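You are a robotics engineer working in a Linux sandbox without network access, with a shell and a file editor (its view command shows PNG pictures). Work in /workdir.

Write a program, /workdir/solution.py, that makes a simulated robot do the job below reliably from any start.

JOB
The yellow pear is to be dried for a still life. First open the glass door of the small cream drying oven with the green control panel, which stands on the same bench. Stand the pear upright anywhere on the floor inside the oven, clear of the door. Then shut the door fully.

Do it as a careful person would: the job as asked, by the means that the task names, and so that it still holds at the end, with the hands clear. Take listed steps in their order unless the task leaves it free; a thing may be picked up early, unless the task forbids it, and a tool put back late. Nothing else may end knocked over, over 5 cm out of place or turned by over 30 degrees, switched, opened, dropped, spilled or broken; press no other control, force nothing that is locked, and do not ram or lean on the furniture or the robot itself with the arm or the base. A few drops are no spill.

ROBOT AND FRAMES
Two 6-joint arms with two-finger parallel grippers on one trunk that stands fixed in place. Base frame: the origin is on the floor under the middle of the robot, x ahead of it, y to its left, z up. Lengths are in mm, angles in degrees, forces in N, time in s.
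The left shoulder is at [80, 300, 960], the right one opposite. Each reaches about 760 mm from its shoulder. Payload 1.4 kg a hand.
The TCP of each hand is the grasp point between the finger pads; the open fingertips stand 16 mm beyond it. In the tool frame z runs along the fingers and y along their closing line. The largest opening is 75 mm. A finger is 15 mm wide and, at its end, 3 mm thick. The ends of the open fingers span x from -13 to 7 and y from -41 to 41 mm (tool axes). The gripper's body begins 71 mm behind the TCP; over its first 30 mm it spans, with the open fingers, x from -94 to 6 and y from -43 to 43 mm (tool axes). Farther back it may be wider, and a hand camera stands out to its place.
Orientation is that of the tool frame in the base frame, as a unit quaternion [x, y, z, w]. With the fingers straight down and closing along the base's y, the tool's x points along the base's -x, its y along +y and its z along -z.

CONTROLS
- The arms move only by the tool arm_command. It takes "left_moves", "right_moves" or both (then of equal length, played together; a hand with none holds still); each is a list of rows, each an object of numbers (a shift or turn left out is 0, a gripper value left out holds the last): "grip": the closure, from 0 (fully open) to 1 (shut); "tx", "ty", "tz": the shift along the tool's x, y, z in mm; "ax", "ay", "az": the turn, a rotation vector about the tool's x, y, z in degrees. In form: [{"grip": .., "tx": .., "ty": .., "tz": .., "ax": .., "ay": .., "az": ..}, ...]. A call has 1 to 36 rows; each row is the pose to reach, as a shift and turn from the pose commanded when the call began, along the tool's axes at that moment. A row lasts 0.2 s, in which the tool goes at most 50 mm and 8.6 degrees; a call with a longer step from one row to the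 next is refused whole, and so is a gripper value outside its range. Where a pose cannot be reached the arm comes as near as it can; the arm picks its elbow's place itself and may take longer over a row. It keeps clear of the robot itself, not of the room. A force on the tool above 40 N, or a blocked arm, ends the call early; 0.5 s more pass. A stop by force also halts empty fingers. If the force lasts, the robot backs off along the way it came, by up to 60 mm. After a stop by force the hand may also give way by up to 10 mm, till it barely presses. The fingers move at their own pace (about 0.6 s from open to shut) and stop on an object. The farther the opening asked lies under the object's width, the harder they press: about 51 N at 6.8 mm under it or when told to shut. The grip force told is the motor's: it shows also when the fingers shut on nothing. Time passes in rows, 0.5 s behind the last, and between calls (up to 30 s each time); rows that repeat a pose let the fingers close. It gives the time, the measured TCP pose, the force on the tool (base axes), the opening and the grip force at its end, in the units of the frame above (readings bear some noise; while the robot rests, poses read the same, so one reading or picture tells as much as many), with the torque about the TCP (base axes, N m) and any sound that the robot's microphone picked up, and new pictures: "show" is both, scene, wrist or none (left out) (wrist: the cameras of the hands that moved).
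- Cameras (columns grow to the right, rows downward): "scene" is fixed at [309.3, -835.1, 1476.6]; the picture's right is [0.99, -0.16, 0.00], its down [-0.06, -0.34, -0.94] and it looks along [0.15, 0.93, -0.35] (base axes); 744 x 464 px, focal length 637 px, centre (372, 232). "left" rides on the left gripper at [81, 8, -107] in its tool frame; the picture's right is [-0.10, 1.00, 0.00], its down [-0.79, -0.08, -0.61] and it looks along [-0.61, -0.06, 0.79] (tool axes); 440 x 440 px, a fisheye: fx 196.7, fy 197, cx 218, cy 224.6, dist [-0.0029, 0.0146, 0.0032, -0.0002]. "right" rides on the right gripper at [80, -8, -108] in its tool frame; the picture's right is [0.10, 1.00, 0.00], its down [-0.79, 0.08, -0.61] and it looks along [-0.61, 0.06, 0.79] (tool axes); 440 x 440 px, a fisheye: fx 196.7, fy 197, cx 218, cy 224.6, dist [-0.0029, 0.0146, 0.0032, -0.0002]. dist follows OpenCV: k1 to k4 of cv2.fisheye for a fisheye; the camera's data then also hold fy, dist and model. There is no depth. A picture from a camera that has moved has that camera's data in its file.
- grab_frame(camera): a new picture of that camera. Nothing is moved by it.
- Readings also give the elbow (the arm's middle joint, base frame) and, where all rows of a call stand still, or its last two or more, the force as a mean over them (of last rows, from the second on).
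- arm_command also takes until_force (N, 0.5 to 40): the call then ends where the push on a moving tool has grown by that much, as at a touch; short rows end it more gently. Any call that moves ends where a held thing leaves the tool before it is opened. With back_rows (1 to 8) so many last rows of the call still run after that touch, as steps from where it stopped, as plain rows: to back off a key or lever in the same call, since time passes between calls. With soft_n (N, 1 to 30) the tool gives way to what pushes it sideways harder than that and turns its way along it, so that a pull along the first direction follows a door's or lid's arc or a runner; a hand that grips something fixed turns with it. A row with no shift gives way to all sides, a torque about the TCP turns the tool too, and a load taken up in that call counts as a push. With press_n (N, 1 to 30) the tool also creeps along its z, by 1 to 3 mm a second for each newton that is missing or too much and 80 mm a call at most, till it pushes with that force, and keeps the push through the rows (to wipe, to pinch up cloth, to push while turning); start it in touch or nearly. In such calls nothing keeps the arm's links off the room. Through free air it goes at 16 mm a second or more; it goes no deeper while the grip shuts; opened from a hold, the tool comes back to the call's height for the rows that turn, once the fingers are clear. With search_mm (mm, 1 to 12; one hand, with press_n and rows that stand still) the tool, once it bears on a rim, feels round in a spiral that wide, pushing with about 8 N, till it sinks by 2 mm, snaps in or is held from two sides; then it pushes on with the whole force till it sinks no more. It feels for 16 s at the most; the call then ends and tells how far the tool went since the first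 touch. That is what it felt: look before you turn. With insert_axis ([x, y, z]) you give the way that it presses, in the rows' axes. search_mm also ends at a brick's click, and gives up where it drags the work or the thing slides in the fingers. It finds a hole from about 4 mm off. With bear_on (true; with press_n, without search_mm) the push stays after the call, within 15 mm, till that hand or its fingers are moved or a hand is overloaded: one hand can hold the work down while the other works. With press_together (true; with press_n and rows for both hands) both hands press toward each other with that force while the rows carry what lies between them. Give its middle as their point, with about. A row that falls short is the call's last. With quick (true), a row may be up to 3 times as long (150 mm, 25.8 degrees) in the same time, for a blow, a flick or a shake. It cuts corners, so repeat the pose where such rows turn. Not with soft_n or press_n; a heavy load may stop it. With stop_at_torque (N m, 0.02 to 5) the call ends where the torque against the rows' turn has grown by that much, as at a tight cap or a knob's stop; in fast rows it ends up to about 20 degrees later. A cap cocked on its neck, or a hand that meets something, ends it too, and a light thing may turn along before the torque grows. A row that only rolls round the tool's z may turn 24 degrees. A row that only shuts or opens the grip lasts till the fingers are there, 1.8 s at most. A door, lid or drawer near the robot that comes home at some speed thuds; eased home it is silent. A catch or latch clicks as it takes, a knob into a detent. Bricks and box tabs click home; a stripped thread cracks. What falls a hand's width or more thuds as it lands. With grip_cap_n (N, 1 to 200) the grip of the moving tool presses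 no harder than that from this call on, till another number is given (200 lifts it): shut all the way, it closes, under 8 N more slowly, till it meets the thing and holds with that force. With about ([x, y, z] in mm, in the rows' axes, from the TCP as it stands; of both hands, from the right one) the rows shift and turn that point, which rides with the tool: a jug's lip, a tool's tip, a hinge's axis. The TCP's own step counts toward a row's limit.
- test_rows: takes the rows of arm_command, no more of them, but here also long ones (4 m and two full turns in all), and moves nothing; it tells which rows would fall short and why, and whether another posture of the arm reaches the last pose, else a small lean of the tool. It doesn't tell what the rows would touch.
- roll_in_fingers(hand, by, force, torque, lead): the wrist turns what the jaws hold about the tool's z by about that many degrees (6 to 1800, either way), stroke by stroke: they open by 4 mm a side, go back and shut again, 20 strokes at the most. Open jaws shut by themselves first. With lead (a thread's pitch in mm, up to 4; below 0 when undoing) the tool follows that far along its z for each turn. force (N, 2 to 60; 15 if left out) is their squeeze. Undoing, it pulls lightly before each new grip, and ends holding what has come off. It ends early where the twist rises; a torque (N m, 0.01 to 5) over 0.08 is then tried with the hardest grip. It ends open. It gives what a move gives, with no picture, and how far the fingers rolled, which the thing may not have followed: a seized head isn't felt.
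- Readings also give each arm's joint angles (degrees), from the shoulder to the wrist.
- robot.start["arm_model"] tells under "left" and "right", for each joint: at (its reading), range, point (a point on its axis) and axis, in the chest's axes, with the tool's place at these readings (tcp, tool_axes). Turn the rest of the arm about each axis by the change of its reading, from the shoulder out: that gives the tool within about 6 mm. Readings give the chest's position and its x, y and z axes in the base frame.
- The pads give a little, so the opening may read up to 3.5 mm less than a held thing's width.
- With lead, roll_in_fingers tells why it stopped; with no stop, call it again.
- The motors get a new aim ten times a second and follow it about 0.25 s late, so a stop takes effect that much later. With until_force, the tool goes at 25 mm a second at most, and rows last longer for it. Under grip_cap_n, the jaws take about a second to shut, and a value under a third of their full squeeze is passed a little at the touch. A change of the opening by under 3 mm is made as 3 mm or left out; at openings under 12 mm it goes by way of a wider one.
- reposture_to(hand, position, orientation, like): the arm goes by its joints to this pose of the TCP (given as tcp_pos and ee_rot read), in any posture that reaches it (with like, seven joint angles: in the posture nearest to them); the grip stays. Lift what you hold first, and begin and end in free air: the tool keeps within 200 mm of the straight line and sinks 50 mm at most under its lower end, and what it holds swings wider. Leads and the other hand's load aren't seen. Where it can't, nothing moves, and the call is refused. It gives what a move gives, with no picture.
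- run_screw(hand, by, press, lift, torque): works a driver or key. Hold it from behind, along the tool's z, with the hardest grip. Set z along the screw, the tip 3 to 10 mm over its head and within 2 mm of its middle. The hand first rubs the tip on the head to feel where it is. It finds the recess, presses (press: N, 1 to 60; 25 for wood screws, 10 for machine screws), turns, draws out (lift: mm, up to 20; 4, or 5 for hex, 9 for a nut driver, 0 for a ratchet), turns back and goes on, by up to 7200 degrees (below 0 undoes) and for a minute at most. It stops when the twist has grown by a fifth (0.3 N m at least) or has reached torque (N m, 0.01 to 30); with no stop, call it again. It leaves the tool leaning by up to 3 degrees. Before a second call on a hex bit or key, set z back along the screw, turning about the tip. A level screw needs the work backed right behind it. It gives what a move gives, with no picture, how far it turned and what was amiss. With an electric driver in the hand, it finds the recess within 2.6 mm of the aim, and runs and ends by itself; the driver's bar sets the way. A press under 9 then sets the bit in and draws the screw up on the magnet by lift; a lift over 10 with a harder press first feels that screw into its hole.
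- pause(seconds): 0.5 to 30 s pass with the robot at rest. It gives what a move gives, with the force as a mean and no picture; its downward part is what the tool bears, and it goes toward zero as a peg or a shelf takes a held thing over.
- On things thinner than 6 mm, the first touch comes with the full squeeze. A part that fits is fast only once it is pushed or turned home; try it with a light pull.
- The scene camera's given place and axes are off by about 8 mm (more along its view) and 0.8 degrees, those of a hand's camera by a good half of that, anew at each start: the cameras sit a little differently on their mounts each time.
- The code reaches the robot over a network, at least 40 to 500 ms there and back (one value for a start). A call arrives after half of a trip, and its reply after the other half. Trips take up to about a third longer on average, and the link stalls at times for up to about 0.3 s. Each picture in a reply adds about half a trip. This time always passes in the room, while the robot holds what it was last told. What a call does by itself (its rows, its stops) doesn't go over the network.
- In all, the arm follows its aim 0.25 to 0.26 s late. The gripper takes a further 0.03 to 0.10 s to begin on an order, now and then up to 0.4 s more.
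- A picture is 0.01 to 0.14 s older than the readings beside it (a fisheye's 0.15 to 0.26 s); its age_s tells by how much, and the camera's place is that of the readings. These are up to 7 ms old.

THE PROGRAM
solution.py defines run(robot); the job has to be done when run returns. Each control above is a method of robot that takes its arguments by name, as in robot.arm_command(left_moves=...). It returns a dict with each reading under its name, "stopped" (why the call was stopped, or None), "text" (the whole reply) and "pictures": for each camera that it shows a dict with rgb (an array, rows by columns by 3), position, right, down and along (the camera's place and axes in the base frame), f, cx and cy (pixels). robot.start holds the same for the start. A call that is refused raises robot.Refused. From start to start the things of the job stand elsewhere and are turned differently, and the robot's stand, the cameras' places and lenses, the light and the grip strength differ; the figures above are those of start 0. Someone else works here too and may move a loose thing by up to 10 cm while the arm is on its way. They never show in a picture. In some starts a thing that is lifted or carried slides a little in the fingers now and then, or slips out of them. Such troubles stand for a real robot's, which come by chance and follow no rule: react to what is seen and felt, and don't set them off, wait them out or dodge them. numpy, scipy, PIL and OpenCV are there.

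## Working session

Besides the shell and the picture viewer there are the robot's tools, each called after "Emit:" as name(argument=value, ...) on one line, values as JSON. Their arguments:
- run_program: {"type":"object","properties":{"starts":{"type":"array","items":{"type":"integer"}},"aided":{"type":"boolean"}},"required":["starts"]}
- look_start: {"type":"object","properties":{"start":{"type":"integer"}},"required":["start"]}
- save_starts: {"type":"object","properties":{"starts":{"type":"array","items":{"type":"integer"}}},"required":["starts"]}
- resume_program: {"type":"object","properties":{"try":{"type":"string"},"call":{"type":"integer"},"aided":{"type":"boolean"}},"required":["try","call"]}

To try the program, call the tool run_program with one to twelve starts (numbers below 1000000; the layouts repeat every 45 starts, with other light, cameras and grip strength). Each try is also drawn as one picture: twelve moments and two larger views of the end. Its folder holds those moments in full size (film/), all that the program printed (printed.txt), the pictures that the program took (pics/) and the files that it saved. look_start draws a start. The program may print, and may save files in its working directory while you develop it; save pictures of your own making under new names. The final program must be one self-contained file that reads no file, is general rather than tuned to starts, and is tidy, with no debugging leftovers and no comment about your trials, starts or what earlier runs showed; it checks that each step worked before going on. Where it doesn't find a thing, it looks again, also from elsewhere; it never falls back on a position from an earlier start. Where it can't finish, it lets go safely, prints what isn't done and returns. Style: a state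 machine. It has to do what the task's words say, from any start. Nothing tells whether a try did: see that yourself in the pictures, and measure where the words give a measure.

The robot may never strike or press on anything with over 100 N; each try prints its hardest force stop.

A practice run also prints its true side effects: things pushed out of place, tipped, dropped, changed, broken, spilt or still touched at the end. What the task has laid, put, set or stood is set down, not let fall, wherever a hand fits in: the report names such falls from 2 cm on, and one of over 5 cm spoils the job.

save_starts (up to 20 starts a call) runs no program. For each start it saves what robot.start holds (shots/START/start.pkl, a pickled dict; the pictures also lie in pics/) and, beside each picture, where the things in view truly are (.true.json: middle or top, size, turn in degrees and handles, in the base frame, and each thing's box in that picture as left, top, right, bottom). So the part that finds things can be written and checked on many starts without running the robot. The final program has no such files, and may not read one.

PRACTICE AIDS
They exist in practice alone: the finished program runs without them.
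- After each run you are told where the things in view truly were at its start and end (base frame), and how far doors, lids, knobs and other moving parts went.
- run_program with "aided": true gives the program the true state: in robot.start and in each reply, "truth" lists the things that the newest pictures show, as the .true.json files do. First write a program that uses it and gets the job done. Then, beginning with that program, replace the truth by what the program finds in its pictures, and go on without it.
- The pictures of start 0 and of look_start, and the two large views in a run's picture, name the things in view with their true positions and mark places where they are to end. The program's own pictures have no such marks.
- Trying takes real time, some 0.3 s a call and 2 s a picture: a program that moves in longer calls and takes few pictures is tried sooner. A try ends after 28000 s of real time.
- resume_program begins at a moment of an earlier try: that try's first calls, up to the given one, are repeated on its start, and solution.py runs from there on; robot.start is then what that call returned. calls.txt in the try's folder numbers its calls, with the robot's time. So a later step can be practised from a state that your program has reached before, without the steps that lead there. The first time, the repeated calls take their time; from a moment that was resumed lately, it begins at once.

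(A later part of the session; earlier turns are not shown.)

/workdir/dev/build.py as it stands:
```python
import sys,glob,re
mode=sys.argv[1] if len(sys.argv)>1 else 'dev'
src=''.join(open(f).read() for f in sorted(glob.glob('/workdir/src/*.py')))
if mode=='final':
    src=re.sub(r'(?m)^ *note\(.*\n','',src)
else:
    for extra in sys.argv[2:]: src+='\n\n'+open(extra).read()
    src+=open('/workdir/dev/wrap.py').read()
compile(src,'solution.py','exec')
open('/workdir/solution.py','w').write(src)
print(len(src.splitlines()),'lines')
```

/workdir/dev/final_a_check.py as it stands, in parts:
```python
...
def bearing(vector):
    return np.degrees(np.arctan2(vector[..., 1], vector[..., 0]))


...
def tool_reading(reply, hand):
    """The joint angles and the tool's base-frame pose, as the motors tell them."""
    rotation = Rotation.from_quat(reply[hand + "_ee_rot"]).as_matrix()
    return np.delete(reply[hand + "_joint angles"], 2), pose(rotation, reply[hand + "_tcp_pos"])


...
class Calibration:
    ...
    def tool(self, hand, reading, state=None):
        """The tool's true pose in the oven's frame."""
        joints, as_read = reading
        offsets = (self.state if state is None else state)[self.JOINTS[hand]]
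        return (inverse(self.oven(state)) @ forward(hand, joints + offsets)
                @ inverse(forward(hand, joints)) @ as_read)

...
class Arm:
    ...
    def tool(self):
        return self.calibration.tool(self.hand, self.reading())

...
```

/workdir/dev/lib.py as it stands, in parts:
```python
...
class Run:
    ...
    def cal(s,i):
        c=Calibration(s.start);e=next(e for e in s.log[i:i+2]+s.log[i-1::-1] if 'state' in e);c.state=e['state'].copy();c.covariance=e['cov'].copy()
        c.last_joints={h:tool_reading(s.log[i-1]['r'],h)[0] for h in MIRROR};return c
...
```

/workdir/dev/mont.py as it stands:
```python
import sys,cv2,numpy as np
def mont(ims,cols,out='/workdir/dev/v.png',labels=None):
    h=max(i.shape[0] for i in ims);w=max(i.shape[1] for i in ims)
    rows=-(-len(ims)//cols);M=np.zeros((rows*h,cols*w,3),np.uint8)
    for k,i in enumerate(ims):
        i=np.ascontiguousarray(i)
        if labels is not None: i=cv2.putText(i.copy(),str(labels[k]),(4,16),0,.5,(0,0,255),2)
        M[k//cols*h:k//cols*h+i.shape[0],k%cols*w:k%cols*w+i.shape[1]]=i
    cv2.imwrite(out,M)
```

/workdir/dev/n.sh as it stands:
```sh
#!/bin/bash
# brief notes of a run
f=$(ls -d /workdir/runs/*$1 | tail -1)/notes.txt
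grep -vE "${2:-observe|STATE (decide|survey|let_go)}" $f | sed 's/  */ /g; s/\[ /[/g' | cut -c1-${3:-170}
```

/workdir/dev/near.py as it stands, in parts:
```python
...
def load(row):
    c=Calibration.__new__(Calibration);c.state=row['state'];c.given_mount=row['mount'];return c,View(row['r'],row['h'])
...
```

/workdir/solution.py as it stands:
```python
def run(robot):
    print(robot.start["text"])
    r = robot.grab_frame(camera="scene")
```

```bash
cd /workdir; cat src/10_geometry.py; cat dev/lib.py; cat dev/wrap.py
```

```text
from typing import NamedTuple

import cv2
import numpy as np
from scipy.ndimage import map_coordinates
from scipy.optimize import least_squares
from scipy.sparse.csgraph import dijkstra
from scipy.spatial.transform import Rotation

X_AXIS, Y_AXIS, Z_AXIS = np.eye(3)


# ------------------------------------------------------------------ geometry

def turn(axis, degrees):
    """Rotation matrices about the axis "x", "y" or "z"."""
    angle = np.radians(degrees)
    k = "xyz".index(axis)
    i, j = (k + 1) % 3, (k + 2) % 3
    rotation = np.zeros(np.shape(angle) + (3, 3))
    rotation[..., k, k] = 1
    rotation[..., i, i] = rotation[..., j, j] = np.cos(angle)
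    rotation[..., j, i], rotation[..., i, j] = np.sin(angle), -np.sin(angle)
    return rotation


def pose(rotation=np.eye(3), position=(0, 0, 0)):
    shape = np.broadcast_shapes(np.shape(rotation)[:-2], np.shape(position)[:-1])
    result = np.zeros(shape + (4, 4))
    result[..., :3, :3], result[..., :3, 3], result[..., 3, 3] = rotation, position, 1
    return result


def inverse(frame):
    return np.linalg.inv(frame)


def carry(frame, points):
    """Points given in a frame, expressed in the frame's parent."""
    points = np.asarray(points, float)
    if points.ndim == 1:
        return frame[..., :3, :3] @ points + frame[..., :3, 3]
    return points @ np.swapaxes(frame[..., :3, :3], -1, -2) + frame[..., None, :3, 3]


def shifted(frame, shift):
    return pose(frame[..., :3, :3], frame[..., :3, 3] + shift)


def nudged(frame, step):
    """The frame shifted by step[:3] and turned by step[3:], along its parent's axes."""
    rotation = Rotation.from_rotvec(step[..., 3:], degrees=True).as_matrix()
    return pose(rotation @ frame[..., :3, :3], frame[..., :3, 3] + step[..., :3])


def difference(a, b):
    """The step that nudges frame b to frame a."""
    rotation = Rotation.from_matrix(a[..., :3, :3] @ np.swapaxes(b[..., :3, :3], -1, -2))
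    return np.concatenate([a[..., :3, 3] - b[..., :3, 3], rotation.as_rotvec(degrees=True)], -1)


def norm(vectors):
    return np.linalg.norm(vectors, axis=-1)


def extent(steps):
    """The size of a step in mm, with a degree counted as 5.5 mm."""
    return np.maximum(norm(steps[..., :3]), 5.5 * norm(steps[..., 3:]))


def unit(vectors):
    return vectors / (norm(vectors)[..., None] + 1e-9)


def bearing(vector):
    return np.degrees(np.arctan2(vector[..., 1], vector[..., 0]))


def pointing(yaw, pitch, roll=0.0):
    """Tool orientation: fingers toward yaw, sloping down by pitch, camera underneath."""
    return turn("z", yaw) @ turn("y", 90 + np.asarray(pitch)) @ turn("z", roll)


def backed(tool, distance):
    """The tool drawn back along its fingers."""
    return shifted(tool, -distance * tool[..., :3, 2])


def straight(*frames):
    """Closely spaced poses along straight lines through the frames."""
    poses = [frames[0][None]]
    for a, b in zip(frames, frames[1:]):
        step = difference(b, a)
        count = int(extent(step) / 12) + 1
        poses.append(nudged(a, step * np.arange(1, count + 1)[:, None] / count))
    return np.concatenate(poses)


def grid(*axes):
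    """All combinations of the values, as one flat array for each axis."""
    return [values.ravel() for values in np.meshgrid(*axes, indexing="ij")]


# ---------------------------------------------------------------- kinematics

MIRROR = {"left": -1, "right": 1}
ARM_FOOT = {"left": np.array([60.0, 300, 960]), "right": np.array([60.0, -300, 960])}
SHOULDER_OFFSET, UPPER_ARM, FOREARM, WRIST_LINK = 20.0, 264.0, (-60.0, 0, 245.0), 74.0
WRIST_TO_TCP = np.array([44.0, 0, 166.3])
JOINT_LOW = np.array([-140.0, -85, 18, -86, 5, -115])
JOINT_HIGH = np.array([140.0, 115, 172, 86, 175, 115])
STRETCHED_ELBOW = np.degrees(np.arctan2(-FOREARM[0], FOREARM[2]))
FULL_OPENING = 75.0


def link_frames(hand, joints):
    """Base-frame poses of upper arm, forearm, wrist link and tool."""
    side, q = MIRROR[hand], np.moveaxis(joints, -1, 0)
    foot = pose(turn("z", side * q[0]), ARM_FOOT[hand])
    upper = foot @ pose(turn("y", q[1]), SHOULDER_OFFSET * X_AXIS)
    fore = upper @ pose(turn("y", q[2]), UPPER_ARM * Z_AXIS)
    wrist = fore @ pose(turn("y", q[3]), FOREARM)
    flange = wrist @ pose(turn("x", side * (q[4] - 90)) @ turn("z", side * q[5]), WRIST_LINK * Z_AXIS)
    return upper, fore, wrist, flange @ pose(position=WRIST_TO_TCP)


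def forward(hand, joints):
    return link_frames(hand, joints)[-1]


def solve_joints(hand, tool):
    """Elbow-up joint angles for base-frame tool poses; the arm is stretched where they are too far."""
    side = MIRROR[hand]
    wrist = carry(tool, -WRIST_TO_TCP) - ARM_FOOT[hand]
    heading = bearing(wrist)
    local = turn("z", -heading) @ tool[..., :3, :3]
    slope = (np.degrees(np.arctan2(local[..., 0, 2], local[..., 2, 2])) + 60) % 360 - 60
    swivel = -np.degrees(np.arcsin(local[..., 1, 2].clip(-1, 1)))
    roll = bearing((turn("x", -swivel) @ turn("y", -slope) @ local)[..., 0])
    out = norm(wrist[..., :2]) - SHOULDER_OFFSET - WRIST_LINK * np.sin(np.radians(slope))
    up = wrist[..., 2] - WRIST_LINK * np.cos(np.radians(slope))
    fore = norm(FOREARM)
    cosine = (out ** 2 + up ** 2 - UPPER_ARM ** 2 - fore ** 2) / (2 * UPPER_ARM * fore)
    bend = np.arccos(cosine.clip(-1, 1))
    shoulder = np.degrees(np.arctan2(out, up)
                          - np.arctan2(fore * np.sin(bend), UPPER_ARM + fore * np.cos(bend)))
    elbow = np.degrees(bend) + STRETCHED_ELBOW
    return np.stack([side * heading, shoulder, elbow, slope - shoulder - elbow,
                     90 + side * swivel, side * roll], -1)
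import glob,pickle,sys,time
for f in sorted(glob.glob('/workdir/src/[1-8]*.py')): exec(compile(open(f).read(),f,'exec'))
np.set_printoptions(precision=1,suppress=True,linewidth=170)
sys.path.insert(0,'/workdir/dev')
from mont import mont
def show(pic,camera,pts,z=1,col=(0,255,0),im=None,flip=True):
    if im is None: im=cv2.resize(pic.rgb[...,::-1].clip(0,255).astype(np.uint8),None,fx=z,fy=z,interpolation=cv2.INTER_CUBIC)
    elif flip: im=im[::-1,::-1].copy()
    for u in pic.project(camera,np.asarray(pts,float)): cv2.circle(im,tuple(((u+.5)*z-.5).round().astype(int).clip(-9999,9999).tolist()),1 if z>1 else 0,col,-1)
    return im[::-1,::-1].copy() if flip else im
def note(*a): print(*a)
class Run:
    def __init__(s,name):
        s.dir=sorted(glob.glob(f'/workdir/runs/*{name}'))[-1];d=pickle.load(open(s.dir+'/log.pkl','rb'));s.start,s.log=d['start'],d['log']
    def cal(s,i):
        c=Calibration(s.start);e=next(e for e in s.log[i:i+2]+s.log[i-1::-1] if 'state' in e);c.state=e['state'].copy();c.covariance=e['cov'].copy()
        c.last_joints={h:tool_reading(s.log[i-1]['r'],h)[0] for h in MIRROR};return c
    def view(s,i):
        r=s.log[i-1]['r'];return View(r,next(h for h in r['pictures'] if h!='scene'))
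    def pics(s): return [i+1 for i,e in enumerate(s.log) if set(e['r'].get('pictures',{}))-{'scene'}]
    def truth(s,i,name):
        t=s.log[i-1]['r'].get('truth') or []
        if isinstance(t,dict): t=t['things']
        return next((x for x in t if x['name']==name),None)
def crop(im,c,h):
    x,y=np.clip(np.round(c).astype(int),h,im.shape[0]-h);return im[y-h:y+h,x-h:x+h]


# ---- dev logging wrapper
import pickle as _pk, time as _tm, traceback as _tb, sys as _sys
np.set_printoptions(precision=1, suppress=True, linewidth=200)
LOG = []
NOTES = []
TRUE = []
def note(*a):
    NOTES.append(f'[{len(LOG)}] ' + ' '.join(str(x) for x in a) + (' TRUE ' + ' '.join(map(str, TRUE)) if TRUE and a[0] in ("sight", "held") else ''))
class _Proxy:
    def __init__(s, robot):
        s._r = robot; s.start = robot.start; s.Refused = robot.Refused
    def __getattr__(s, name):
        f = getattr(s._r, name)
        def call(**kw):
            r = f(**kw)
            fr = _sys._getframe(1); names = []; job = JOBS[-1] if JOBS else None
            while fr is not None and fr.f_code.co_name not in ('run', '_run'):
                names.append(fr.f_code.co_name)
                fr = fr.f_back
            e = dict(name=name, kw=kw, r=dict(r), stack=names[::-1])
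            if job is not None:
                e.update(state=job.calibration.state.copy(), cov=job.calibration.covariance.copy(), door=job.door, pear=job.pear,
                         aimed={h: a.aimed_joints.copy() for h, a in job.arms.items()}, lead={h: a.rub + a.trim for h, a in job.arms.items()})
            LOG.append(e)
            for l in r['text'].split('\n'):
                if l.strip() and not l.startswith(('left_', 'right_', 'clock', 'chest', 'stops so')) and not any(w in l for w in ('allow a turn', 'picture', 'truth')): note('!!', names[::-1][:2], l[:150])
            t = r.get('truth') or []
            t = {x['name']: x for x in (t['things'] if isinstance(t, dict) else t)}
            if r.get('pictures') and 'pear' in t:
                d = next(x for x in (s.start['truth']['things'] if isinstance(s.start['truth'], dict) else s.start['truth']) if x['name'] == 'drying cabinet door')
                ax = np.array(d['pivot']); yaw = bearing(np.array(d['handles'][0]) - ax) - bearing(HANDLE)
                TRUE[:] = [(np.array(t['pear']['centre']) - ax) @ turn('z', yaw) - [0, 0, 18.5], t['pear']['tilt'], t.get('drying cabinet door', {}).get('now')]
            return r
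        return call
JOBS = []
_init = Job.__init__
def _init2(self, robot):
    _init(self, robot); JOBS.append(self)
Job.__init__ = _init2
_run = run
def run(robot):
    t = _tm.process_time()
    try:
        _run(_Proxy(robot))
    except Exception:
        print(_tb.format_exc()[-900:])
    finally:
        note('cpu', round(_tm.process_time() - t))
        _pk.dump(dict(start=dict(robot.start), log=LOG), open('log.pkl', 'wb'))
        open('notes.txt', 'w').write('\n'.join(NOTES) + '\n')
def _correction(job, view):
    import copy
    c = copy.deepcopy(job.calibration); a = c.camera(view); ok = c.see_oven(view, job.door)
    return difference(c.camera(view), a) if ok else None
```

```bash
cd /workdir; python dev/build.py dev; cat > dev/elb.py <<'E'
import glob,pickle,sys,numpy as np
np.set_printoptions(precision=1,suppress=True,linewidth=170)
for d in sorted(glob.glob('/workdir/runs/0[2-9]*/log.pkl')):
    if d.split('/')[-2][:3] < (sys.argv[1] if len(sys.argv)>1 else '022'): continue
    L=pickle.load(open(d,'rb'))['log']
    best=[]
    for i,e in enumerate(L):
        for h in ('left','right'):
            j=e['r'].get(h+'_joint angles')
            if j and 'aimed' in e: best.append((j[3],h,i+1,e['stack'][0],round(float(e['aimed'][h][2]),1)))
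    best.sort()
    seen=set();out=[]
    for b in best:
        if b[3] not in seen and b[0]<40: seen.add(b[3]);out.append(b)
    print(d.split('/')[-2],out[:3])
E
python dev/elb.py; cat src/60_plans.py
```

```text
1681 lines
022_start17 [(17.5, 'left', 91, 'swing_door', 13.8), (18.9, 'left', 92, 'let_go', 15.7), (31.4, 'left', 70, 'set_pear_down', 31.5)]
023_start24 []
023_start4 []
023_start6 []
023_start7 [(32.4, 'left', 118, 'set_pear_down', 34.6), (34.2, 'left', 113, 'carry_pear', 33.2), (34.3, 'left', 139, 'swing_door', 34.4)]
023_start8 [(21.6, 'left', 100, 'swing_door', 20.6), (23.8, 'left', 102, 'let_go', 23.1), (33.8, 'left', 78, 'set_pear_down', 34.4)]
023_start9 [(32.5, 'left', 65, 'carry_pear', 32.6), (32.5, 'left', 66, 'set_pear_down', 32.6), (39.1, 'left', 88, 'swing_door', 39.2)]
024_start10 [(17.6, 'left', 91, 'let_go', 20.0), (18.4, 'left', 90, 'swing_door', 14.2), (33.6, 'left', 68, 'set_pear_down', 34.3)]
024_start11 [(28.1, 'left', 87, 'swing_door', 26.7), (28.7, 'left', 89, 'let_go', 28.6), (30.9, 'left', 65, 'carry_pear', 31.7)]
024_start12 [(16.3, 'left', 103, 'let_go', 17.5), (18.7, 'left', 101, 'swing_door', 14.8), (29.8, 'left', 66, 'carry_pear', 30.7)]
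024_start13 [(39.0, 'right', 104, 'take_pear', 37.8)]
024_start14 [(32.3, 'left', 88, 'swing_door', 31.5), (32.6, 'left', 90, 'let_go', 32.3), (34.8, 'left', 65, 'set_pear_down', 34.1)]
024_start15 [(30.1, 'left', 41, 'carry_pear', 31.7), (32.1, 'left', 40, 'set_pear_down', 32.3), (33.7, 'left', 75, 'take_pear', 33.0)]
024_start19 [(19.1, 'left', 67, 'swing_door', 13.9), (22.4, 'left', 69, 'let_go', 18.6)]
024_start22 [(22.9, 'left', 99, 'swing_door', 22.3), (24.0, 'left', 100, 'let_go', 22.7), (32.3, 'left', 77, 'set_pear_down', 34.0)]
025_start0 [(16.2, 'left', 97, 'let_go', 54.7), (16.4, 'left', 94, 'swing_door', 15.3), (27.3, 'left', 68, 'set_pear_down', 29.3)]
025_start13 [(15.3, 'left', 91, 'let_go', 20.2), (19.9, 'left', 90, 'swing_door', 13.9), (29.1, 'left', 66, 'carry_pear', 30.2)]
025_start15 [(19.5, 'left', 67, 'let_go', 23.1), (23.9, 'left', 65, 'swing_door', 24.0), (32.4, 'left', 39, 'carry_pear', 33.2)]
025_start16 [(20.1, 'left', 75, 'let_go', 22.4), (22.2, 'left', 73, 'swing_door', 22.7), (35.0, 'left', 49, 'carry_pear', 34.5)]
025_start18 []
025_start20 [(31.4, 'left', 73, 'carry_pear', 32.2), (31.4, 'left', 74, 'set_pear_down', 32.2)]
025_start21 []
025_start5 [(22.3, 'left', 97, 'swing_door', 22.3), (22.8, 'left', 98, 'let_go', 22.9), (34.9, 'left', 73, 'carry_pear', 35.3)]
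026_start68 [(17.1, 'left', 68, 'let_go', 17.4), (19.1, 'left', 67, 'swing_door', 20.4), (34.4, 'left', 42, 'carry_pear', 35.4)]
026_start70 [(19.7, 'left', 92, 'let_go', 21.6), (21.8, 'left', 90, 'swing_door', 14.0), (29.1, 'left', 65, 'carry_pear', 30.1)]
026_start71 [(21.5, 'left', 89, 'swing_door', 14.7), (22.4, 'left', 92, 'let_go', 22.5), (32.5, 'left', 65, 'carry_pear', 31.6)]
026_start72 [(14.4, 'left', 155, 'let_go', 18.6), (19.1, 'left', 154, 'swing_door', 13.9), (31.5, 'left', 129, 'carry_pear', 30.9)]
026_start73 [(17.4, 'left', 64, 'swing_door', 13.9), (18.9, 'left', 66, 'let_go', 18.1), (28.3, 'left', 42, 'set_pear_down', 30.6)]
026_start74 [(18.2, 'left', 92, 'let_go', 18.9), (18.9, 'left', 90, 'swing_door', 14.1), (33.9, 'left', 66, 'carry_pear', 34.0)]
026_start75 [(20.9, 'left', 92, 'let_go', 21.7), (21.3, 'left', 90, 'swing_door', 21.5), (29.1, 'left', 66, 'carry_pear', 28.3)]
027_start76 [(31.0, 'left', 91, 'let_go', 31.3), (31.7, 'left', 89, 'swing_door', 29.0), (33.1, 'left', 66, 'carry_pear', 33.9)]
027_start77 [(26.7, 'left', 65, 'let_go', 26.1), (26.8, 'left', 63, 'swing_door', 27.5), (30.5, 'left', 41, 'carry_pear', 31.8)]
027_start78 [(28.5, 'left', 88, 'let_go', 30.7), (30.1, 'left', 87, 'swing_door', 33.4), (35.7, 'left', 65, 'set_pear_down', 35.4)]
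027_start79 [(35.1, 'left', 65, 'swing_door', 22.7), (35.1, 'left', 67, 'let_go', 35.3), (35.8, 'left', 43, 'set_pear_down', 36.8)]
027_start80 [(33.1, 'left', 70, 'let_go', 35.3), (34.8, 'left', 41, 'carry_pear', 35.2), (34.8, 'left', 42, 'set_pear_down', 35.2)]
027_start81 [(17.7, 'left', 96, 'swing_door', 13.5), (18.9, 'left', 98, 'let_go', 17.6), (35.8, 'left', 73, 'set_pear_down', 35.5)]
027_start82 [(15.6, 'left', 129, 'let_go', 19.6), (19.6, 'left', 128, 'swing_door', 14.2), (31.3, 'left', 101, 'carry_pear', 31.6)]


# --------------------------------------------------------------------- plans

LEAST_LEEWAY = 8.0
WIDE_OPEN = 108.0
HANDLE_OPENING, HANDLE_DEPTH, HANDLE_STAND_OFF = 36.0, 3.0, 55.0


class Stroke(NamedTuple):
    """One hand's move with the door: the tool's poses for a row of door angles."""

    hand: str
    angles: np.ndarray
    tools: np.ndarray
    cost: float


def plan_stroke(space, start, goal):
    """The stroke that takes the door by its handle farthest from start toward goal, or None.
    The hand keeps its slope and swivels about the handle's bar where the arm needs it."""
    angles = np.linspace(start, goal, int(abs(goal - start) / 3) + 2)
    swivels, slopes, heights = np.arange(-48, 101, 4.0), (5, 15, 25, 35), (160, 175)
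    shape = len(angles), len(slopes) * len(heights), len(swivels)
    angle, slope, height, swivel = grid(angles, slopes, heights, swivels)
    spots = np.c_[np.tile(HANDLE[:2], (len(angle), 1)), height]
    tools = backed(door_pose(angle) @ pose(pointing(swivel, slope), spots), -HANDLE_DEPTH)
    space = space._replace(door=angle, opening=HANDLE_OPENING, touching="door")
    holding, apart = (np.where(leeway >= LEAST_LEEWAY, np.exp(-leeway.clip(0) / 8), np.inf).reshape(shape)
                      for leeway in (space.leeway(tools), space.leeway(backed(tools, HANDLE_STAND_OFF))))
    holding += 0.05 * (swivel.reshape(shape) / 90) ** 2
    change = np.subtract.outer(swivels, swivels) / 4
    change = np.where(abs(change) <= 1, 0.02 * abs(change), np.inf)
    totals = [3 * apart[0] + holding[0]]
    for costs in holding[1:]:
        totals.append((totals[-1][:, None] + change).min(-1) + costs)
    ends = np.array(totals) + 3 * apart
    reached = np.flatnonzero(np.isfinite(ends).any((1, 2)))
    if len(angles) - 1 not in reached:
        reached = reached[:-2]  # short of the arm's limits, so that a hand can take over there
    last = max(reached, default=0)
    if last == 0:
        return None
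    style, index = np.unravel_index(ends[last].argmin(), shape[1:])
    chain = [index]
    for total in totals[last - 1::-1]:
        chain.insert(0, (total[style] + change[chain[0]]).argmin())
    tools = tools.reshape(shape + (4, 4))[np.arange(last + 1), style, chain]
    return Stroke(space.hand, angles[:last + 1], tools, ends[last].min() / (last + 6))


def best_stroke(spaces, start, goal):
    """Of the two hands' strokes, the one that gets nearest to the goal most easily."""
    strokes = filter(None, [plan_stroke(space, start, goal) for space in spaces])
    return min(strokes, key=lambda stroke: abs(goal - stroke.angles[-1]) + 40 * stroke.cost, default=None)


def widest_opening(spaces, door):
    """How far the hands can open the door between them."""
    while door < WIDE_OPEN - 3 and (stroke := best_stroke(spaces, door, WIDE_OPEN)):
        door = stroke.angles[-1]
    return door


def grasps_at(pitches):
    """The tool's poses in the pear's frame, with the fingers round its belly."""
    return backed(pose(pointing(0, pitches), -2 * Z_AXIS), 3)


LEVEL_GRASPS = grasps_at(np.arange(15, 46, 2.5))
ALL_GRASPS = grasps_at(np.arange(-255, 46, 7.5))  # all round, but for the stem
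SPINS = pose(turn("z", np.arange(0, 360, 10)))
STAND_OFF = 60.0


def best_of(tools, merits, axis):
    best = np.expand_dims(merits.argmax(axis), (axis, -2, -1))
    return np.take_along_axis(tools, best, axis).squeeze(axis), merits.max(axis)


def holds(space, pears, grasps):
    """For each pose of the pear and each grasp: the tool's pose round the pear's axis that
    suits the arm best, and its merit, which is under 0 where the open hand doesn't fit."""
    space = space._replace(opening=FULL_OPENING, pear=None, held=None)
    tools = pears[:, None, None] @ SPINS @ grasps[:, None]
    flat = tools.reshape(-1, 4, 4)
    leeway = space.leeway(flat)
    fits = leeway >= LEAST_LEEWAY
    leeway[fits] = np.minimum(leeway[fits], space.leeway(backed(flat[fits], STAND_OFF)))
    swivel = space.joints(flat)[:, 4] - 90
    merits = np.where(leeway >= LEAST_LEEWAY, 10 + np.minimum(leeway, 22) - (swivel / 25) ** 2, -1)
    return best_of(tools, merits.reshape(tools.shape[:3]), 2)


class Transfer(NamedTuple):
    """Which hand takes the pear, in what pose, and to which site."""

    hand: str
    pick: np.ndarray
    site: "Site"


class Site(NamedTuple):
    """Poses in which the pear may be set down, each with a penalty."""

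    pears: np.ndarray
    penalties: np.ndarray

    def placings(self, space, grasps):
        """For each grasp, the best tool pose for setting the pear down here, and its merit."""
        tools, merits = holds(space, self.pears, grasps)
        return best_of(tools, np.where(merits < 0, -1, 100 + merits - self.penalties[:, None]), 0)

    def picks(self, space, pears, grasps):
        """For each pose of the pear, the best tool pose for taking it here, and its merit."""
        onward = self.placings(space, grasps)[1]
        usable = onward >= min(onward.max(), 0)
        tools, merits = holds(space, pears, grasps[usable])
        return best_of(tools, np.where(np.minimum(merits, onward[usable]) < 0, -1, merits + onward[usable]), 1)

    def transfer(self, spaces, pear, grasps):
        """The best way to bring the pear here in one go, or None."""
        picks = {space.hand: self.picks(space, pear[None], grasps) for space in spaces}
        hand = max(picks, key=lambda hand: picks[hand][1][0])
        tools, merits = picks[hand]
        return Transfer(hand, tools[0], self) if merits[0] >= 0 else None

    def way_station(self, spaces, site, grasps):
        """The part of another site from which the pear can be brought here in one go, or None.
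        Poses are favoured whose neighbours do as well."""
        merits = np.max([self.picks(space, site.pears, grasps)[1] for space in spaces], 0)
        usable = merits >= 0
        if not usable.any():
            return None
        marks = carry(site.pears, [(0, 0, 0), (0, 0, 60)]).reshape(-1, 6)
        near = norm(marks[:, None] - marks) < 22
        doubtful = near @ ~usable / near.sum(1)
        return Site(site.pears[usable], (site.penalties + merits.max() - merits + 8 * doubtful)[usable].clip(0, 60))


def clear_of_door(pears):
    """Whether the pear lies outside the circle that the door sweeps."""
    spheres = placed(pears, PEAR_SPHERES)
    return (norm(spheres[..., :2]) - spheres[..., 3]).min(-1) > DOOR_WIDTH + 21


def oven_site():
    x, y = grid([58, 65, 72, 80, 90], np.arange(-225, -104, 20))
    return Site(pose(position=np.c_[x, y, np.full(len(x), FLOOR + BELLY)]), 0.006 * (95 - x) ** 2 + 0.03 * abs(y + 158))


def bench_site(inset, headings=None):
    """Spots on the bench beside the door's sweep, so far in from its edge. The pear
    stands there, or it lies with its stem toward one of the headings."""
    x, y, heading = grid(BENCH_EDGE + np.array(inset), np.arange(-385, -294, 30), [0] if headings is None else headings)
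    spots = np.c_[x, y, np.full(len(x), BELLY)]
    pears = pose(position=spots) if headings is None else fallen(spots, heading, LYING_LEAN)
    clear = clear_of_door(shifted(pears, 20 * Y_AXIS))
    return Site(pears[clear], 0.1 * (BENCH_EDGE + 90 - x[clear]).clip(0) + 0.01 * abs(y[clear] + 340))


OVEN_SITE = oven_site()
STANDING_SITE = bench_site([58, 72, 86, 105, 130])
LYING_SITE = bench_site([100, 140], np.arange(0, 360, 15))
REFUGE = Site(np.concatenate([STANDING_SITE.pears, LYING_SITE.pears]),
              np.r_[STANDING_SITE.penalties, LYING_SITE.penalties + 30])


def opening_needed(spaces, door):
    """The door's angle at which the pear is best put in; None if no arm reaches into the oven."""
    widest = widest_opening(spaces, door)
    angles = [door] + [angle for angle in widest - np.arange(12, -1, -4) if angle > door]
    merits = np.array([max(OVEN_SITE.placings(space._replace(door=angle), LEVEL_GRASPS)[1].max() for space in spaces)
                       for angle in angles])
    good = merits >= np.maximum(merits.max() - np.where(np.arange(len(angles)) == 0, 3, 0.1), 0)
    return angles[good.argmax()] if good.any() else None


def bench_transfer(spaces, door_open, pear):
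    """For a pear that can't go straight into the oven, a move on the bench that brings it nearer to that:
    standing it where a hand can take it in, or else laying it so that it can be stood there. Or None."""
    standing = OVEN_SITE.way_station([space._replace(door=door_open) for space in spaces], STANDING_SITE, LEVEL_GRASPS)
    if standing is None:
        return None
    transfer = standing.transfer(spaces, pear, LEVEL_GRASPS) or standing.transfer(spaces, pear, ALL_GRASPS)
    if transfer is None and (turning := standing.way_station(spaces, LYING_SITE, ALL_GRASPS)):
        return turning.transfer(spaces, pear, ALL_GRASPS)
    return transfer
```

Emit:
run_program(starts=[87,88])

```text
start 87: the program ran to its end; ended at 314 s after 102 calls; force stops 0; side effects: none; picture: runs/031_start87/film.png
truly, at the start (base frame, mm): drying cabinet door middle [690.0, 114.0, 1050.0], turned to 0.0 degrees (shut 0.0, open 115.0); pear middle [487.0, 2.0, 928.0], turned -162.0 degrees; hare transfer film middle [451.0, -325.0, 880.0], turned -90.0 degrees; bird film negative middle [456.0, 285.0, 880.0], turned -91.0 degrees; cream coaster blank middle [456.0, -210.0, 882.0], turned -90.0 degrees; boat transfer film middle [451.0, -435.0, 880.0], turned -90.0 degrees; cyanotype sheet middle [461.0, 460.0, 880.0], turned -90.0 degrees; white coaster blank middle [478.0, -548.0, 882.0], turned 0.0 degrees; plate bench left drawer middle [609.0, -158.0, 760.0], slid to 0.0 (shut 0.0, open 360.0); orange polymer plate middle [461.0, 640.0, 881.0], turned -88.0 degrees; heat press die middle [656.0, -450.0, 964.0], slid to 0.0 (shut 0.0, open 24.0); heat press power switch middle [576.0, -588.0, 920.0], turned to 0.0 degrees (shut 0.0, open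 90.0); screen squeegee middle [458.0, -670.0, 891.0], turned -90.0 degrees; plate bench far left drawer middle [609.0, 527.0, 760.0], slid to 0.0 (shut 0.0, open 360.0); exposure unit start button middle [626.0, 550.0, 975.0], slid to -0.0 (shut 0.0, open 4.0); heat press middle [689.0, -492.0, 990.0], turned -90.0 degrees
truly, at the end (base frame, mm): drying cabinet door middle [690.0, 114.0, 1050.0], turned to 0.0 degrees (shut 0.0, open 115.0); pear middle [762.0, 114.0, 979.0], turned -132.0 degrees; cream coaster blank middle [456.0, -210.0, 882.0], turned -90.0 degrees; bird film negative middle [456.0, 285.0, 880.0], turned -91.0 degrees; hare transfer film middle [451.0, -325.0, 880.0], turned -90.0 degrees; boat transfer film middle [451.0, -435.0, 880.0], turned -90.0 degrees; cyanotype sheet middle [461.0, 460.0, 880.0], turned -90.0 degrees; heat press lever middle [593.0, -450.0, 1194.0], turned to -0.0 degrees (shut 0.0, open 42.0)
truly, parts that move: drying cabinet door turns from 0 (shut) to 115 (open) degrees: 0 at the start, 0 to 103 on the way, 0 at the end; plate bench left drawer slides from 0 (shut) to 360 (open) mm: 0 at the start, 0 to 0 on the way, 0 at the end; heat press die slides from 0 (shut) to 24 (open) mm: 0 at the start, 0 to 0 on the way, 0 at the end; heat press power switch turns from 0 (shut) to 90 (open) degrees: 0 at the start, 0 to 0 on the way, 0 at the end; plate bench far left drawer slides from 0 (shut) to 360 (open) mm: 0 at the start, 0 to 0 on the way, 0 at the end; exposure unit start button slides from 0 (shut) to 4 (open) mm: -0 at the start, -0 to -0 on the way, -0 at the end; drying cabinet power switch turns from 0 (shut) to 90 (open) degrees: 0 at the start, 0 to 0 on the way, 0 at the end; heat press lever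 turns from 0 (shut) to 42 (open) degrees: -0 at the start, -0 to -0 on the way, -0 at the end
Done: the pear stands in the oven and the door is shut.

start 88: the program ran to its end; ended at 282 s after 96 calls; force stops 1, the hardest at 40 N; side effects: none; picture: runs/031_start88/film.png
truly, at the start (base frame, mm): drying cabinet door middle [690.0, 114.0, 1050.0], turned to 0.0 degrees (shut 0.0, open 115.0); pear middle [500.0, -16.0, 928.0], turned -34.0 degrees; hare transfer film middle [451.0, -325.0, 880.0], turned -90.0 degrees; bird film negative middle [456.0, 285.0, 880.0], turned -91.0 degrees; cream coaster blank middle [456.0, -210.0, 882.0], turned -90.0 degrees; boat transfer film middle [451.0, -435.0, 880.0], turned -90.0 degrees; cyanotype sheet middle [461.0, 460.0, 880.0], turned -90.0 degrees; white coaster blank middle [478.0, -548.0, 882.0], turned 0.0 degrees; plate bench left drawer middle [609.0, -158.0, 760.0], slid to 0.0 (shut 0.0, open 360.0); orange polymer plate middle [461.0, 640.0, 881.0], turned -88.0 degrees; heat press die middle [656.0, -450.0, 964.0], slid to 0.0 (shut 0.0, open 24.0); plate bench far left drawer middle [609.0, 527.0, 760.0], slid to 0.0 (shut 0.0, open 360.0); heat press power switch middle [576.0, -588.0, 920.0], turned to 0.0 degrees (shut 0.0, open 90.0); screen squeegee middle [458.0, -670.0, 891.0], turned -90.0 degrees; exposure unit start button middle [626.0, 550.0, 975.0], slid to -0.0 (shut 0.0, open 4.0); heat press middle [689.0, -492.0, 990.0], turned -90.0 degrees
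truly, at the end (base frame, mm): drying cabinet door middle [690.0, 114.0, 1050.0], turned to 0.0 degrees (shut 0.0, open 115.0); pear middle [777.0, 114.0, 979.0], turned -12.0 degrees; bird film negative middle [456.0, 285.0, 880.0], turned -91.0 degrees; cream coaster blank middle [456.0, -210.0, 882.0], turned -90.0 degrees; hare transfer film middle [451.0, -325.0, 880.0], turned -90.0 degrees; boat transfer film middle [451.0, -435.0, 880.0], turned -90.0 degrees; cyanotype sheet middle [461.0, 460.0, 880.0], turned -90.0 degrees; heat press lever middle [593.0, -450.0, 1194.0], turned to -0.0 degrees (shut 0.0, open 42.0)
truly, parts that move: drying cabinet door turns from 0 (shut) to 115 (open) degrees: 0 at the start, 0 to 104.2 on the way, 0 at the end; plate bench left drawer slides from 0 (shut) to 360 (open) mm: 0 at the start, 0 to 0 on the way, 0 at the end; heat press die slides from 0 (shut) to 24 (open) mm: 0 at the start, 0 to 0 on the way, 0 at the end; plate bench far left drawer slides from 0 (shut) to 360 (open) mm: 0 at the start, 0 to 0 on the way, 0 at the end; heat press power switch turns from 0 (shut) to 90 (open) degrees: 0 at the start, 0 to 0 on the way, 0 at the end; exposure unit start button slides from 0 (shut) to 4 (open) mm: -0 at the start, -0 to -0 on the way, -0 at the end; drying cabinet power switch turns from 0 (shut) to 90 (open) degrees: 0 at the start, 0 to 0 on the way, 0 at the end; heat press lever turns from 0 (shut) to 42 (open) degrees: -0 at the start, -0 to -0 on the way, -0 at the end
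Done: the pear stands in the oven and the door is shut.
```

```bash
cd /workdir; bash dev/n.sh 031_start87 | tail -22; bash dev/n.sh 031_start88 | tail -22; cat > dev/tail.py <<'E'
exec(open('/workdir/dev/lib.py').read())
for name in sys.argv[1:]:
    R=Run(name);print(name)
    idx=[i for i,e in enumerate(R.log) if e['stack'][0] in('swing_door','let_go')]
    for i in range(idx[-1]-5,idx[-1]+2):
        e=R.log[i];r=e['r'];c=R.cal(i+1)
        t=c.tool('left',tool_reading(r,'left'))
        print(i+1,e['stack'][:2],e['name'][:3],'q',np.array(r['left_joint angles'])[[0,1,3,4,5,6]],'aim',e['aimed']['left'],'F',r['left_ft_force'],'T',t[:3,3],'yaw',round(float(bearing(t[:3,2]))),'pit',round(float(np.degrees(np.arcsin(-t[2,2])))),(r['stopped'] or '')[:40],r.get('heard') or '')
E
python dev/tail.py 031_start87 031_start88 026_start72 025_start0
```

```text
[63] held 62.1 0.0
[63] placing [70.6 -164.7 81.8] 0 [129. 128. 125. 121. 120.]
[65] held 62.1 0.0
[65] placing [70.6 -164.7 81.8] 0 [129. 128. 125. 121. 120.]
[66] STATE set_pear_down 197.2
[67] held 62.1 0.0
[67] placing [70.6 -164.7 81.8] 0 [129. 128. 125. 121. 120.]
[72] down [1.4 1. 0.4 0.1 -0.6 0.3]
[73] unloaded [0.8 -0.3 -0.9 -0. -0.8 0.3]
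[74] lower [2. -0.4 -1.1 -0.2 -1.5 0.4]
[78] sight [(189, '[73.1 -164.6 79. ]', 0)] 0 0
[82] door seen 102.5 expected 103.33736648017236
[82] sight [(627, '[67.4 -161.9 81.1]', 0), (719, '[70.5 -170.8 80.2]', 0)] 0 0
[82] stroke left [103.3 0. ] 0.19
[82] STATE take_handle 234.5
[85] door near 103.5 expected 103.33736648017236
[89] STATE swing_door 258.1
[93] !! ['swing_door', 'go'] heard: click
[95] home [-27.9 -294.4 154.8] [-7.2, 1.5, 2.2] click
[95] door by hand 0.0 [-30.6 -295.7 155.1] [-7.2, 1.5, 2.2] 9.8 None
[102] door seen 0.0 expected 0.0
[102] cpu 39
[63] held 61.6 0.0
[63] placing [88. -164.7 80.8] 0 [128. 121. 128. -1. 125.]
[64] STATE set_pear_down 182.1
[65] held 61.6 0.0
[65] placing [88. -164.7 80.8] 0 [128. 121. 128. -1. 125.]
[67] down [1.3 0.6 3.4 -0.2 -0.3 0. ]
[68] unloaded [2.6 0.5 1.3 -0.4 -1. -0.1]
[69] lower [4. 0. 0.5 -0.5 -1.7 0. ]
[73] sight [(181, '[90.1 -165.9 80.5]', 0)] 0 0
[77] door seen 103.0 expected 103.58770332214647
[77] sight [(617, '[72.9 -162.6 81.9]', 0), (744, '[94.2 -165.8 78.8]', 0)] 0 0
[77] stroke left [103.6 0. ] 0.19
[77] STATE take_handle 209.9
[80] door near 104.5 expected 103.58770332214647
[82] STATE swing_door 228.1
[87] home [-22. -291.9 170.2] [-8.4, 5.9, 0.2] 
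[88] !! ['swing_door', 'follow'] stopped in row 18 (left hand): the force on the tool passed its limit at 40 N (the readings are from after the stop); the commanded pose 
[89] !! ['swing_door', 'follow'] heard: click
[89] home [-15. -297.1 165.4] [7.1, -4.7, 2.9] 
[89] door by hand 0.0 [-17.7 -298.3 165.6] [7.1, -4.7, 2.9] 8.7 None
[96] door seen 0.0 expected 0.0
[96] cpu 39
031_start87
93 ['swing_door', 'go'] arm q [ 40.9  63.8  32.    4.6 153.9  11.8] aim [ 41.2  63.3  32.3   4.1 154.9  12.5] F [-9.3, 7.7, -2.6] T [ -30.5 -293.6  155.5] yaw 24 pit 5  click
94 ['swing_door', 'follow'] arm q [ 40.9  67.6  24.3   9.  155.   12.2] aim [ 40.3  72.9  13.6  12.9 154.   12. ] F [-7.2, 2.7, -0.6] T [ -28.6 -293.4  155.8] yaw 24 pit 5  
95 ['swing_door', 'follow'] arm q [ 40.9  69.2  21.4   9.9 155.2  11.9] aim [ 40.3  72.9  13.6  12.9 154.   12. ] F [-7.2, 1.5, 2.2] T [ -27.9 -294.4  154.8] yaw 25 pit 5  
96 ['let_go', 'follow'] arm q [ 41.1  68.4  22.9   8.9 155.8  11.8] aim [ 40.9  69.2  21.5   9.7 155.3  11.9] F [1.2, -0.2, -1.1] T [ -29.1 -294.4  156.4] yaw 25 pit 5  
97 ['let_go', 'set_fingers'] arm q [ 41.1  68.3  22.6   9.  155.7  11.4] aim [ 40.9  69.2  21.5   9.7 155.3  11.9] F [-3.4, 2.5, -0.1] T [ -29.6 -294.5  159.8] yaw 25 pit 5  
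98 ['let_go', 'go_straight'] arm q [ 46.4  57.6  43.2   4.  160.5  14.4] aim [ 46.5  56.5  44.    3.4 160.7  15.5] F [1.6, -0.7, -0.2] T [ -80.7 -319.5  152.4] yaw 25 pit 6  
99 ['survey', 'withdraw'] arm q [ 27.1 -46.4 117.2  46.9  89.4   1.7] aim [ 27.7 -46.3 117.3  46.9  89.9   1.7] F [0.3, -2.0, -4.5] T [-411.6  -84.   244.5] yaw -28 pit 30  
031_start88
87 ['swing_door', 'follow'] arm q [ 41.2  63.3  30.    2.1 154.5   9.3] aim [ 41.1  64.3  30.    1.7 154.   10.5] F [-8.4, 5.9, 0.2] T [ -22.  -291.9  170.2] yaw 25 pit 5  
88 ['swing_door', 'follow'] arm q [ 41.1  66.   26.8   3.6 153.5   8.1] aim [ 40.4  72.4  14.2   9.1 153.2  10.1] F [8.1, -6.0, 2.7] T [ -18.2 -295.1  157.8] yaw 24 pit 5 stopped in row 18 (left hand): the force 
89 ['swing_door', 'follow'] rep q [ 41.   65.5  27.5   1.  152.4   6.8] aim [ 41.1  66.   26.8   3.6 153.5   8.1] F [7.1, -4.7, 2.9] T [ -15.  -297.1  165.4] yaw 23 pit 4  click
90 ['let_go', 'follow'] arm q [ 40.7  65.6  28.2   0.4 152.3   6.2] aim [ 41.   65.5  27.3   1.  152.5   6.8] F [2.0, -2.4, 1.1] T [ -13.1 -294.7  160. ] yaw 23 pit 5  
91 ['let_go', 'set_fingers'] arm q [ 40.8  64.   27.5   1.  152.6   6.8] aim [ 41.   65.5  27.3   1.  152.5   6.8] F [-9.5, 8.3, -1.3] T [ -16.1 -293.6  181.9] yaw 23 pit 4  
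92 ['let_go', 'go_straight'] arm q [ 46.4  54.2  48.5  -5.6 157.7   9.5] aim [ 46.5  53.6  48.5  -5.7 157.9   9.4] F [6.8, -6.1, 0.3] T [ -69.  -320.8  162.7] yaw 22 pit 5  
93 ['survey', 'withdraw'] arm q [ 28.3 -46.6 117.7  42.8  88.8  -0.1] aim [ 28.3 -46.3 117.9  42.5  88.9  -0.4] F [-0.4, -2.2, -2.4] T [-400.7  -86.   240.6] yaw -29 pit 30  
026_start72
152 ['swing_door', 'go'] arm q [ 41.3  63.9  30.6   3.5 154.4   8.2] aim [ 41.5  63.7  31.6   3.7 155.1   9.6] F [4.5, -3.6, 1.3] T [ -30.8 -294.5  164.1] yaw 23 pit 5  click
153 ['swing_door', 'follow'] arm q [ 41.2  67.2  23.8   7.5 154.7   8.5] aim [ 40.6  72.7  13.9  12.  154.2   9.2] F [-0.7, -0.1, 0.7] T [ -28.5 -294.2  164.4] yaw 24 pit 5  
154 ['swing_door', 'follow'] arm q [ 41.1  69.7  19.1   9.1 154.3   8.1] aim [ 40.6  72.7  13.9  12.  154.2   9.2] F [-0.9, -1.1, 3.7] T [ -25.8 -295.9  163.9] yaw 24 pit 5  
155 ['let_go', 'follow'] arm q [ 41.4  73.3  14.4  13.1 154.6   7.9] aim [ 41.1  70.   18.6   9.5 154.3   8.1] F [2.4, -1.1, -4.1] T [ -27.4 -297.5  146.3] yaw 24 pit 6  
156 ['let_go', 'set_fingers'] arm q [ 41.4  72.   14.6  10.9 154.6   7.8] aim [ 41.1  70.   18.6   9.5 154.3   8.1] F [2.3, 0.0, -1.8] T [ -26.8 -298.1  164.8] yaw 24 pit 4  
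157 ['let_go', 'go_straight'] arm q [ 46.7  56.   44.3   0.4 159.6  10.6] aim [ 46.7  55.9  44.    1.3 159.7  11.4] F [6.8, -8.4, 1.6] T [ -80.2 -320.6  167.6] yaw 23 pit 5  
158 ['survey', 'withdraw'] arm q [ 27.7 -46.4 117.8  45.   89.   -1.4] aim [ 27.9 -46.  117.6  45.1  89.1  -1.7] F [-0.9, -2.6, -1.2] T [-407.3  -80.4  240.6] yaw -29 pit 30  
025_start0
92 ['swing_door', 'follow'] arm q [ 38.8  69.7  21.1  11.1 145.1   4.1] aim [ 38.   73.   15.3  14.2 143.8   4.8] F [6.3, -6.5, 1.8] T [ -28.8 -296.6  165.2] yaw 16 pit 4  
93 ['swing_door', 'follow'] arm q [ 38.5  69.3  21.9  10.2 143.6   3.6] aim [ 38.   73.   15.3  14.2 143.8   4.8] F [-1.9, 1.2, 1.4] T [ -25.9 -298.1  165.5] yaw 15 pit 4  
94 ['swing_door', 'follow'] arm q [ 38.2  69.5  16.4   9.5 144.9   3.6] aim [ 37.3  73.3  15.3  13.8 143.1   4.6] F [-7.7, 1.4, 5.2] T [ -25.6 -290.5  205.4] yaw 17 pit 1  click
95 ['let_go', 'follow'] arm q [ 38.3  69.   18.3  10.9 144.    4.3] aim [ 38.2  68.4  18.7   8.3 145.    3.5] F [-6.6, 5.8, -2.0] T [ -26.7 -294.2  193.3] yaw 16 pit 2  
96 ['let_go', 'set_fingers'] arm q [ 38.4  71.8  16.8  12.7 144.8   4.7] aim [ 38.2  68.4  18.7   8.3 145.    3.5] F [3.2, -2.0, -3.1] T [ -25.1 -294.3  166.4] yaw 17 pit 4  
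97 ['let_go', 'go_straight'] arm q [ 38.4  70.6  16.2  13.1 144.8   4.8] aim [ 43.4  49.5  54.7  -8.6 150.1   3.7] F [3.8, -2.2, -0.7] T [ -27.1 -292.7  183.2] yaw 17 pit 3  
98 ['survey', 'withdraw'] arm q [ 11.6 -32.8 112.4  48.4  77.5 -11.4] aim [ 26.9 -46.5 118.9  51.6  90.   -2.1] F [0.1, -2.1, -2.2] T [-372.2  -60.1  243.5] yaw -27 pit 33  
```

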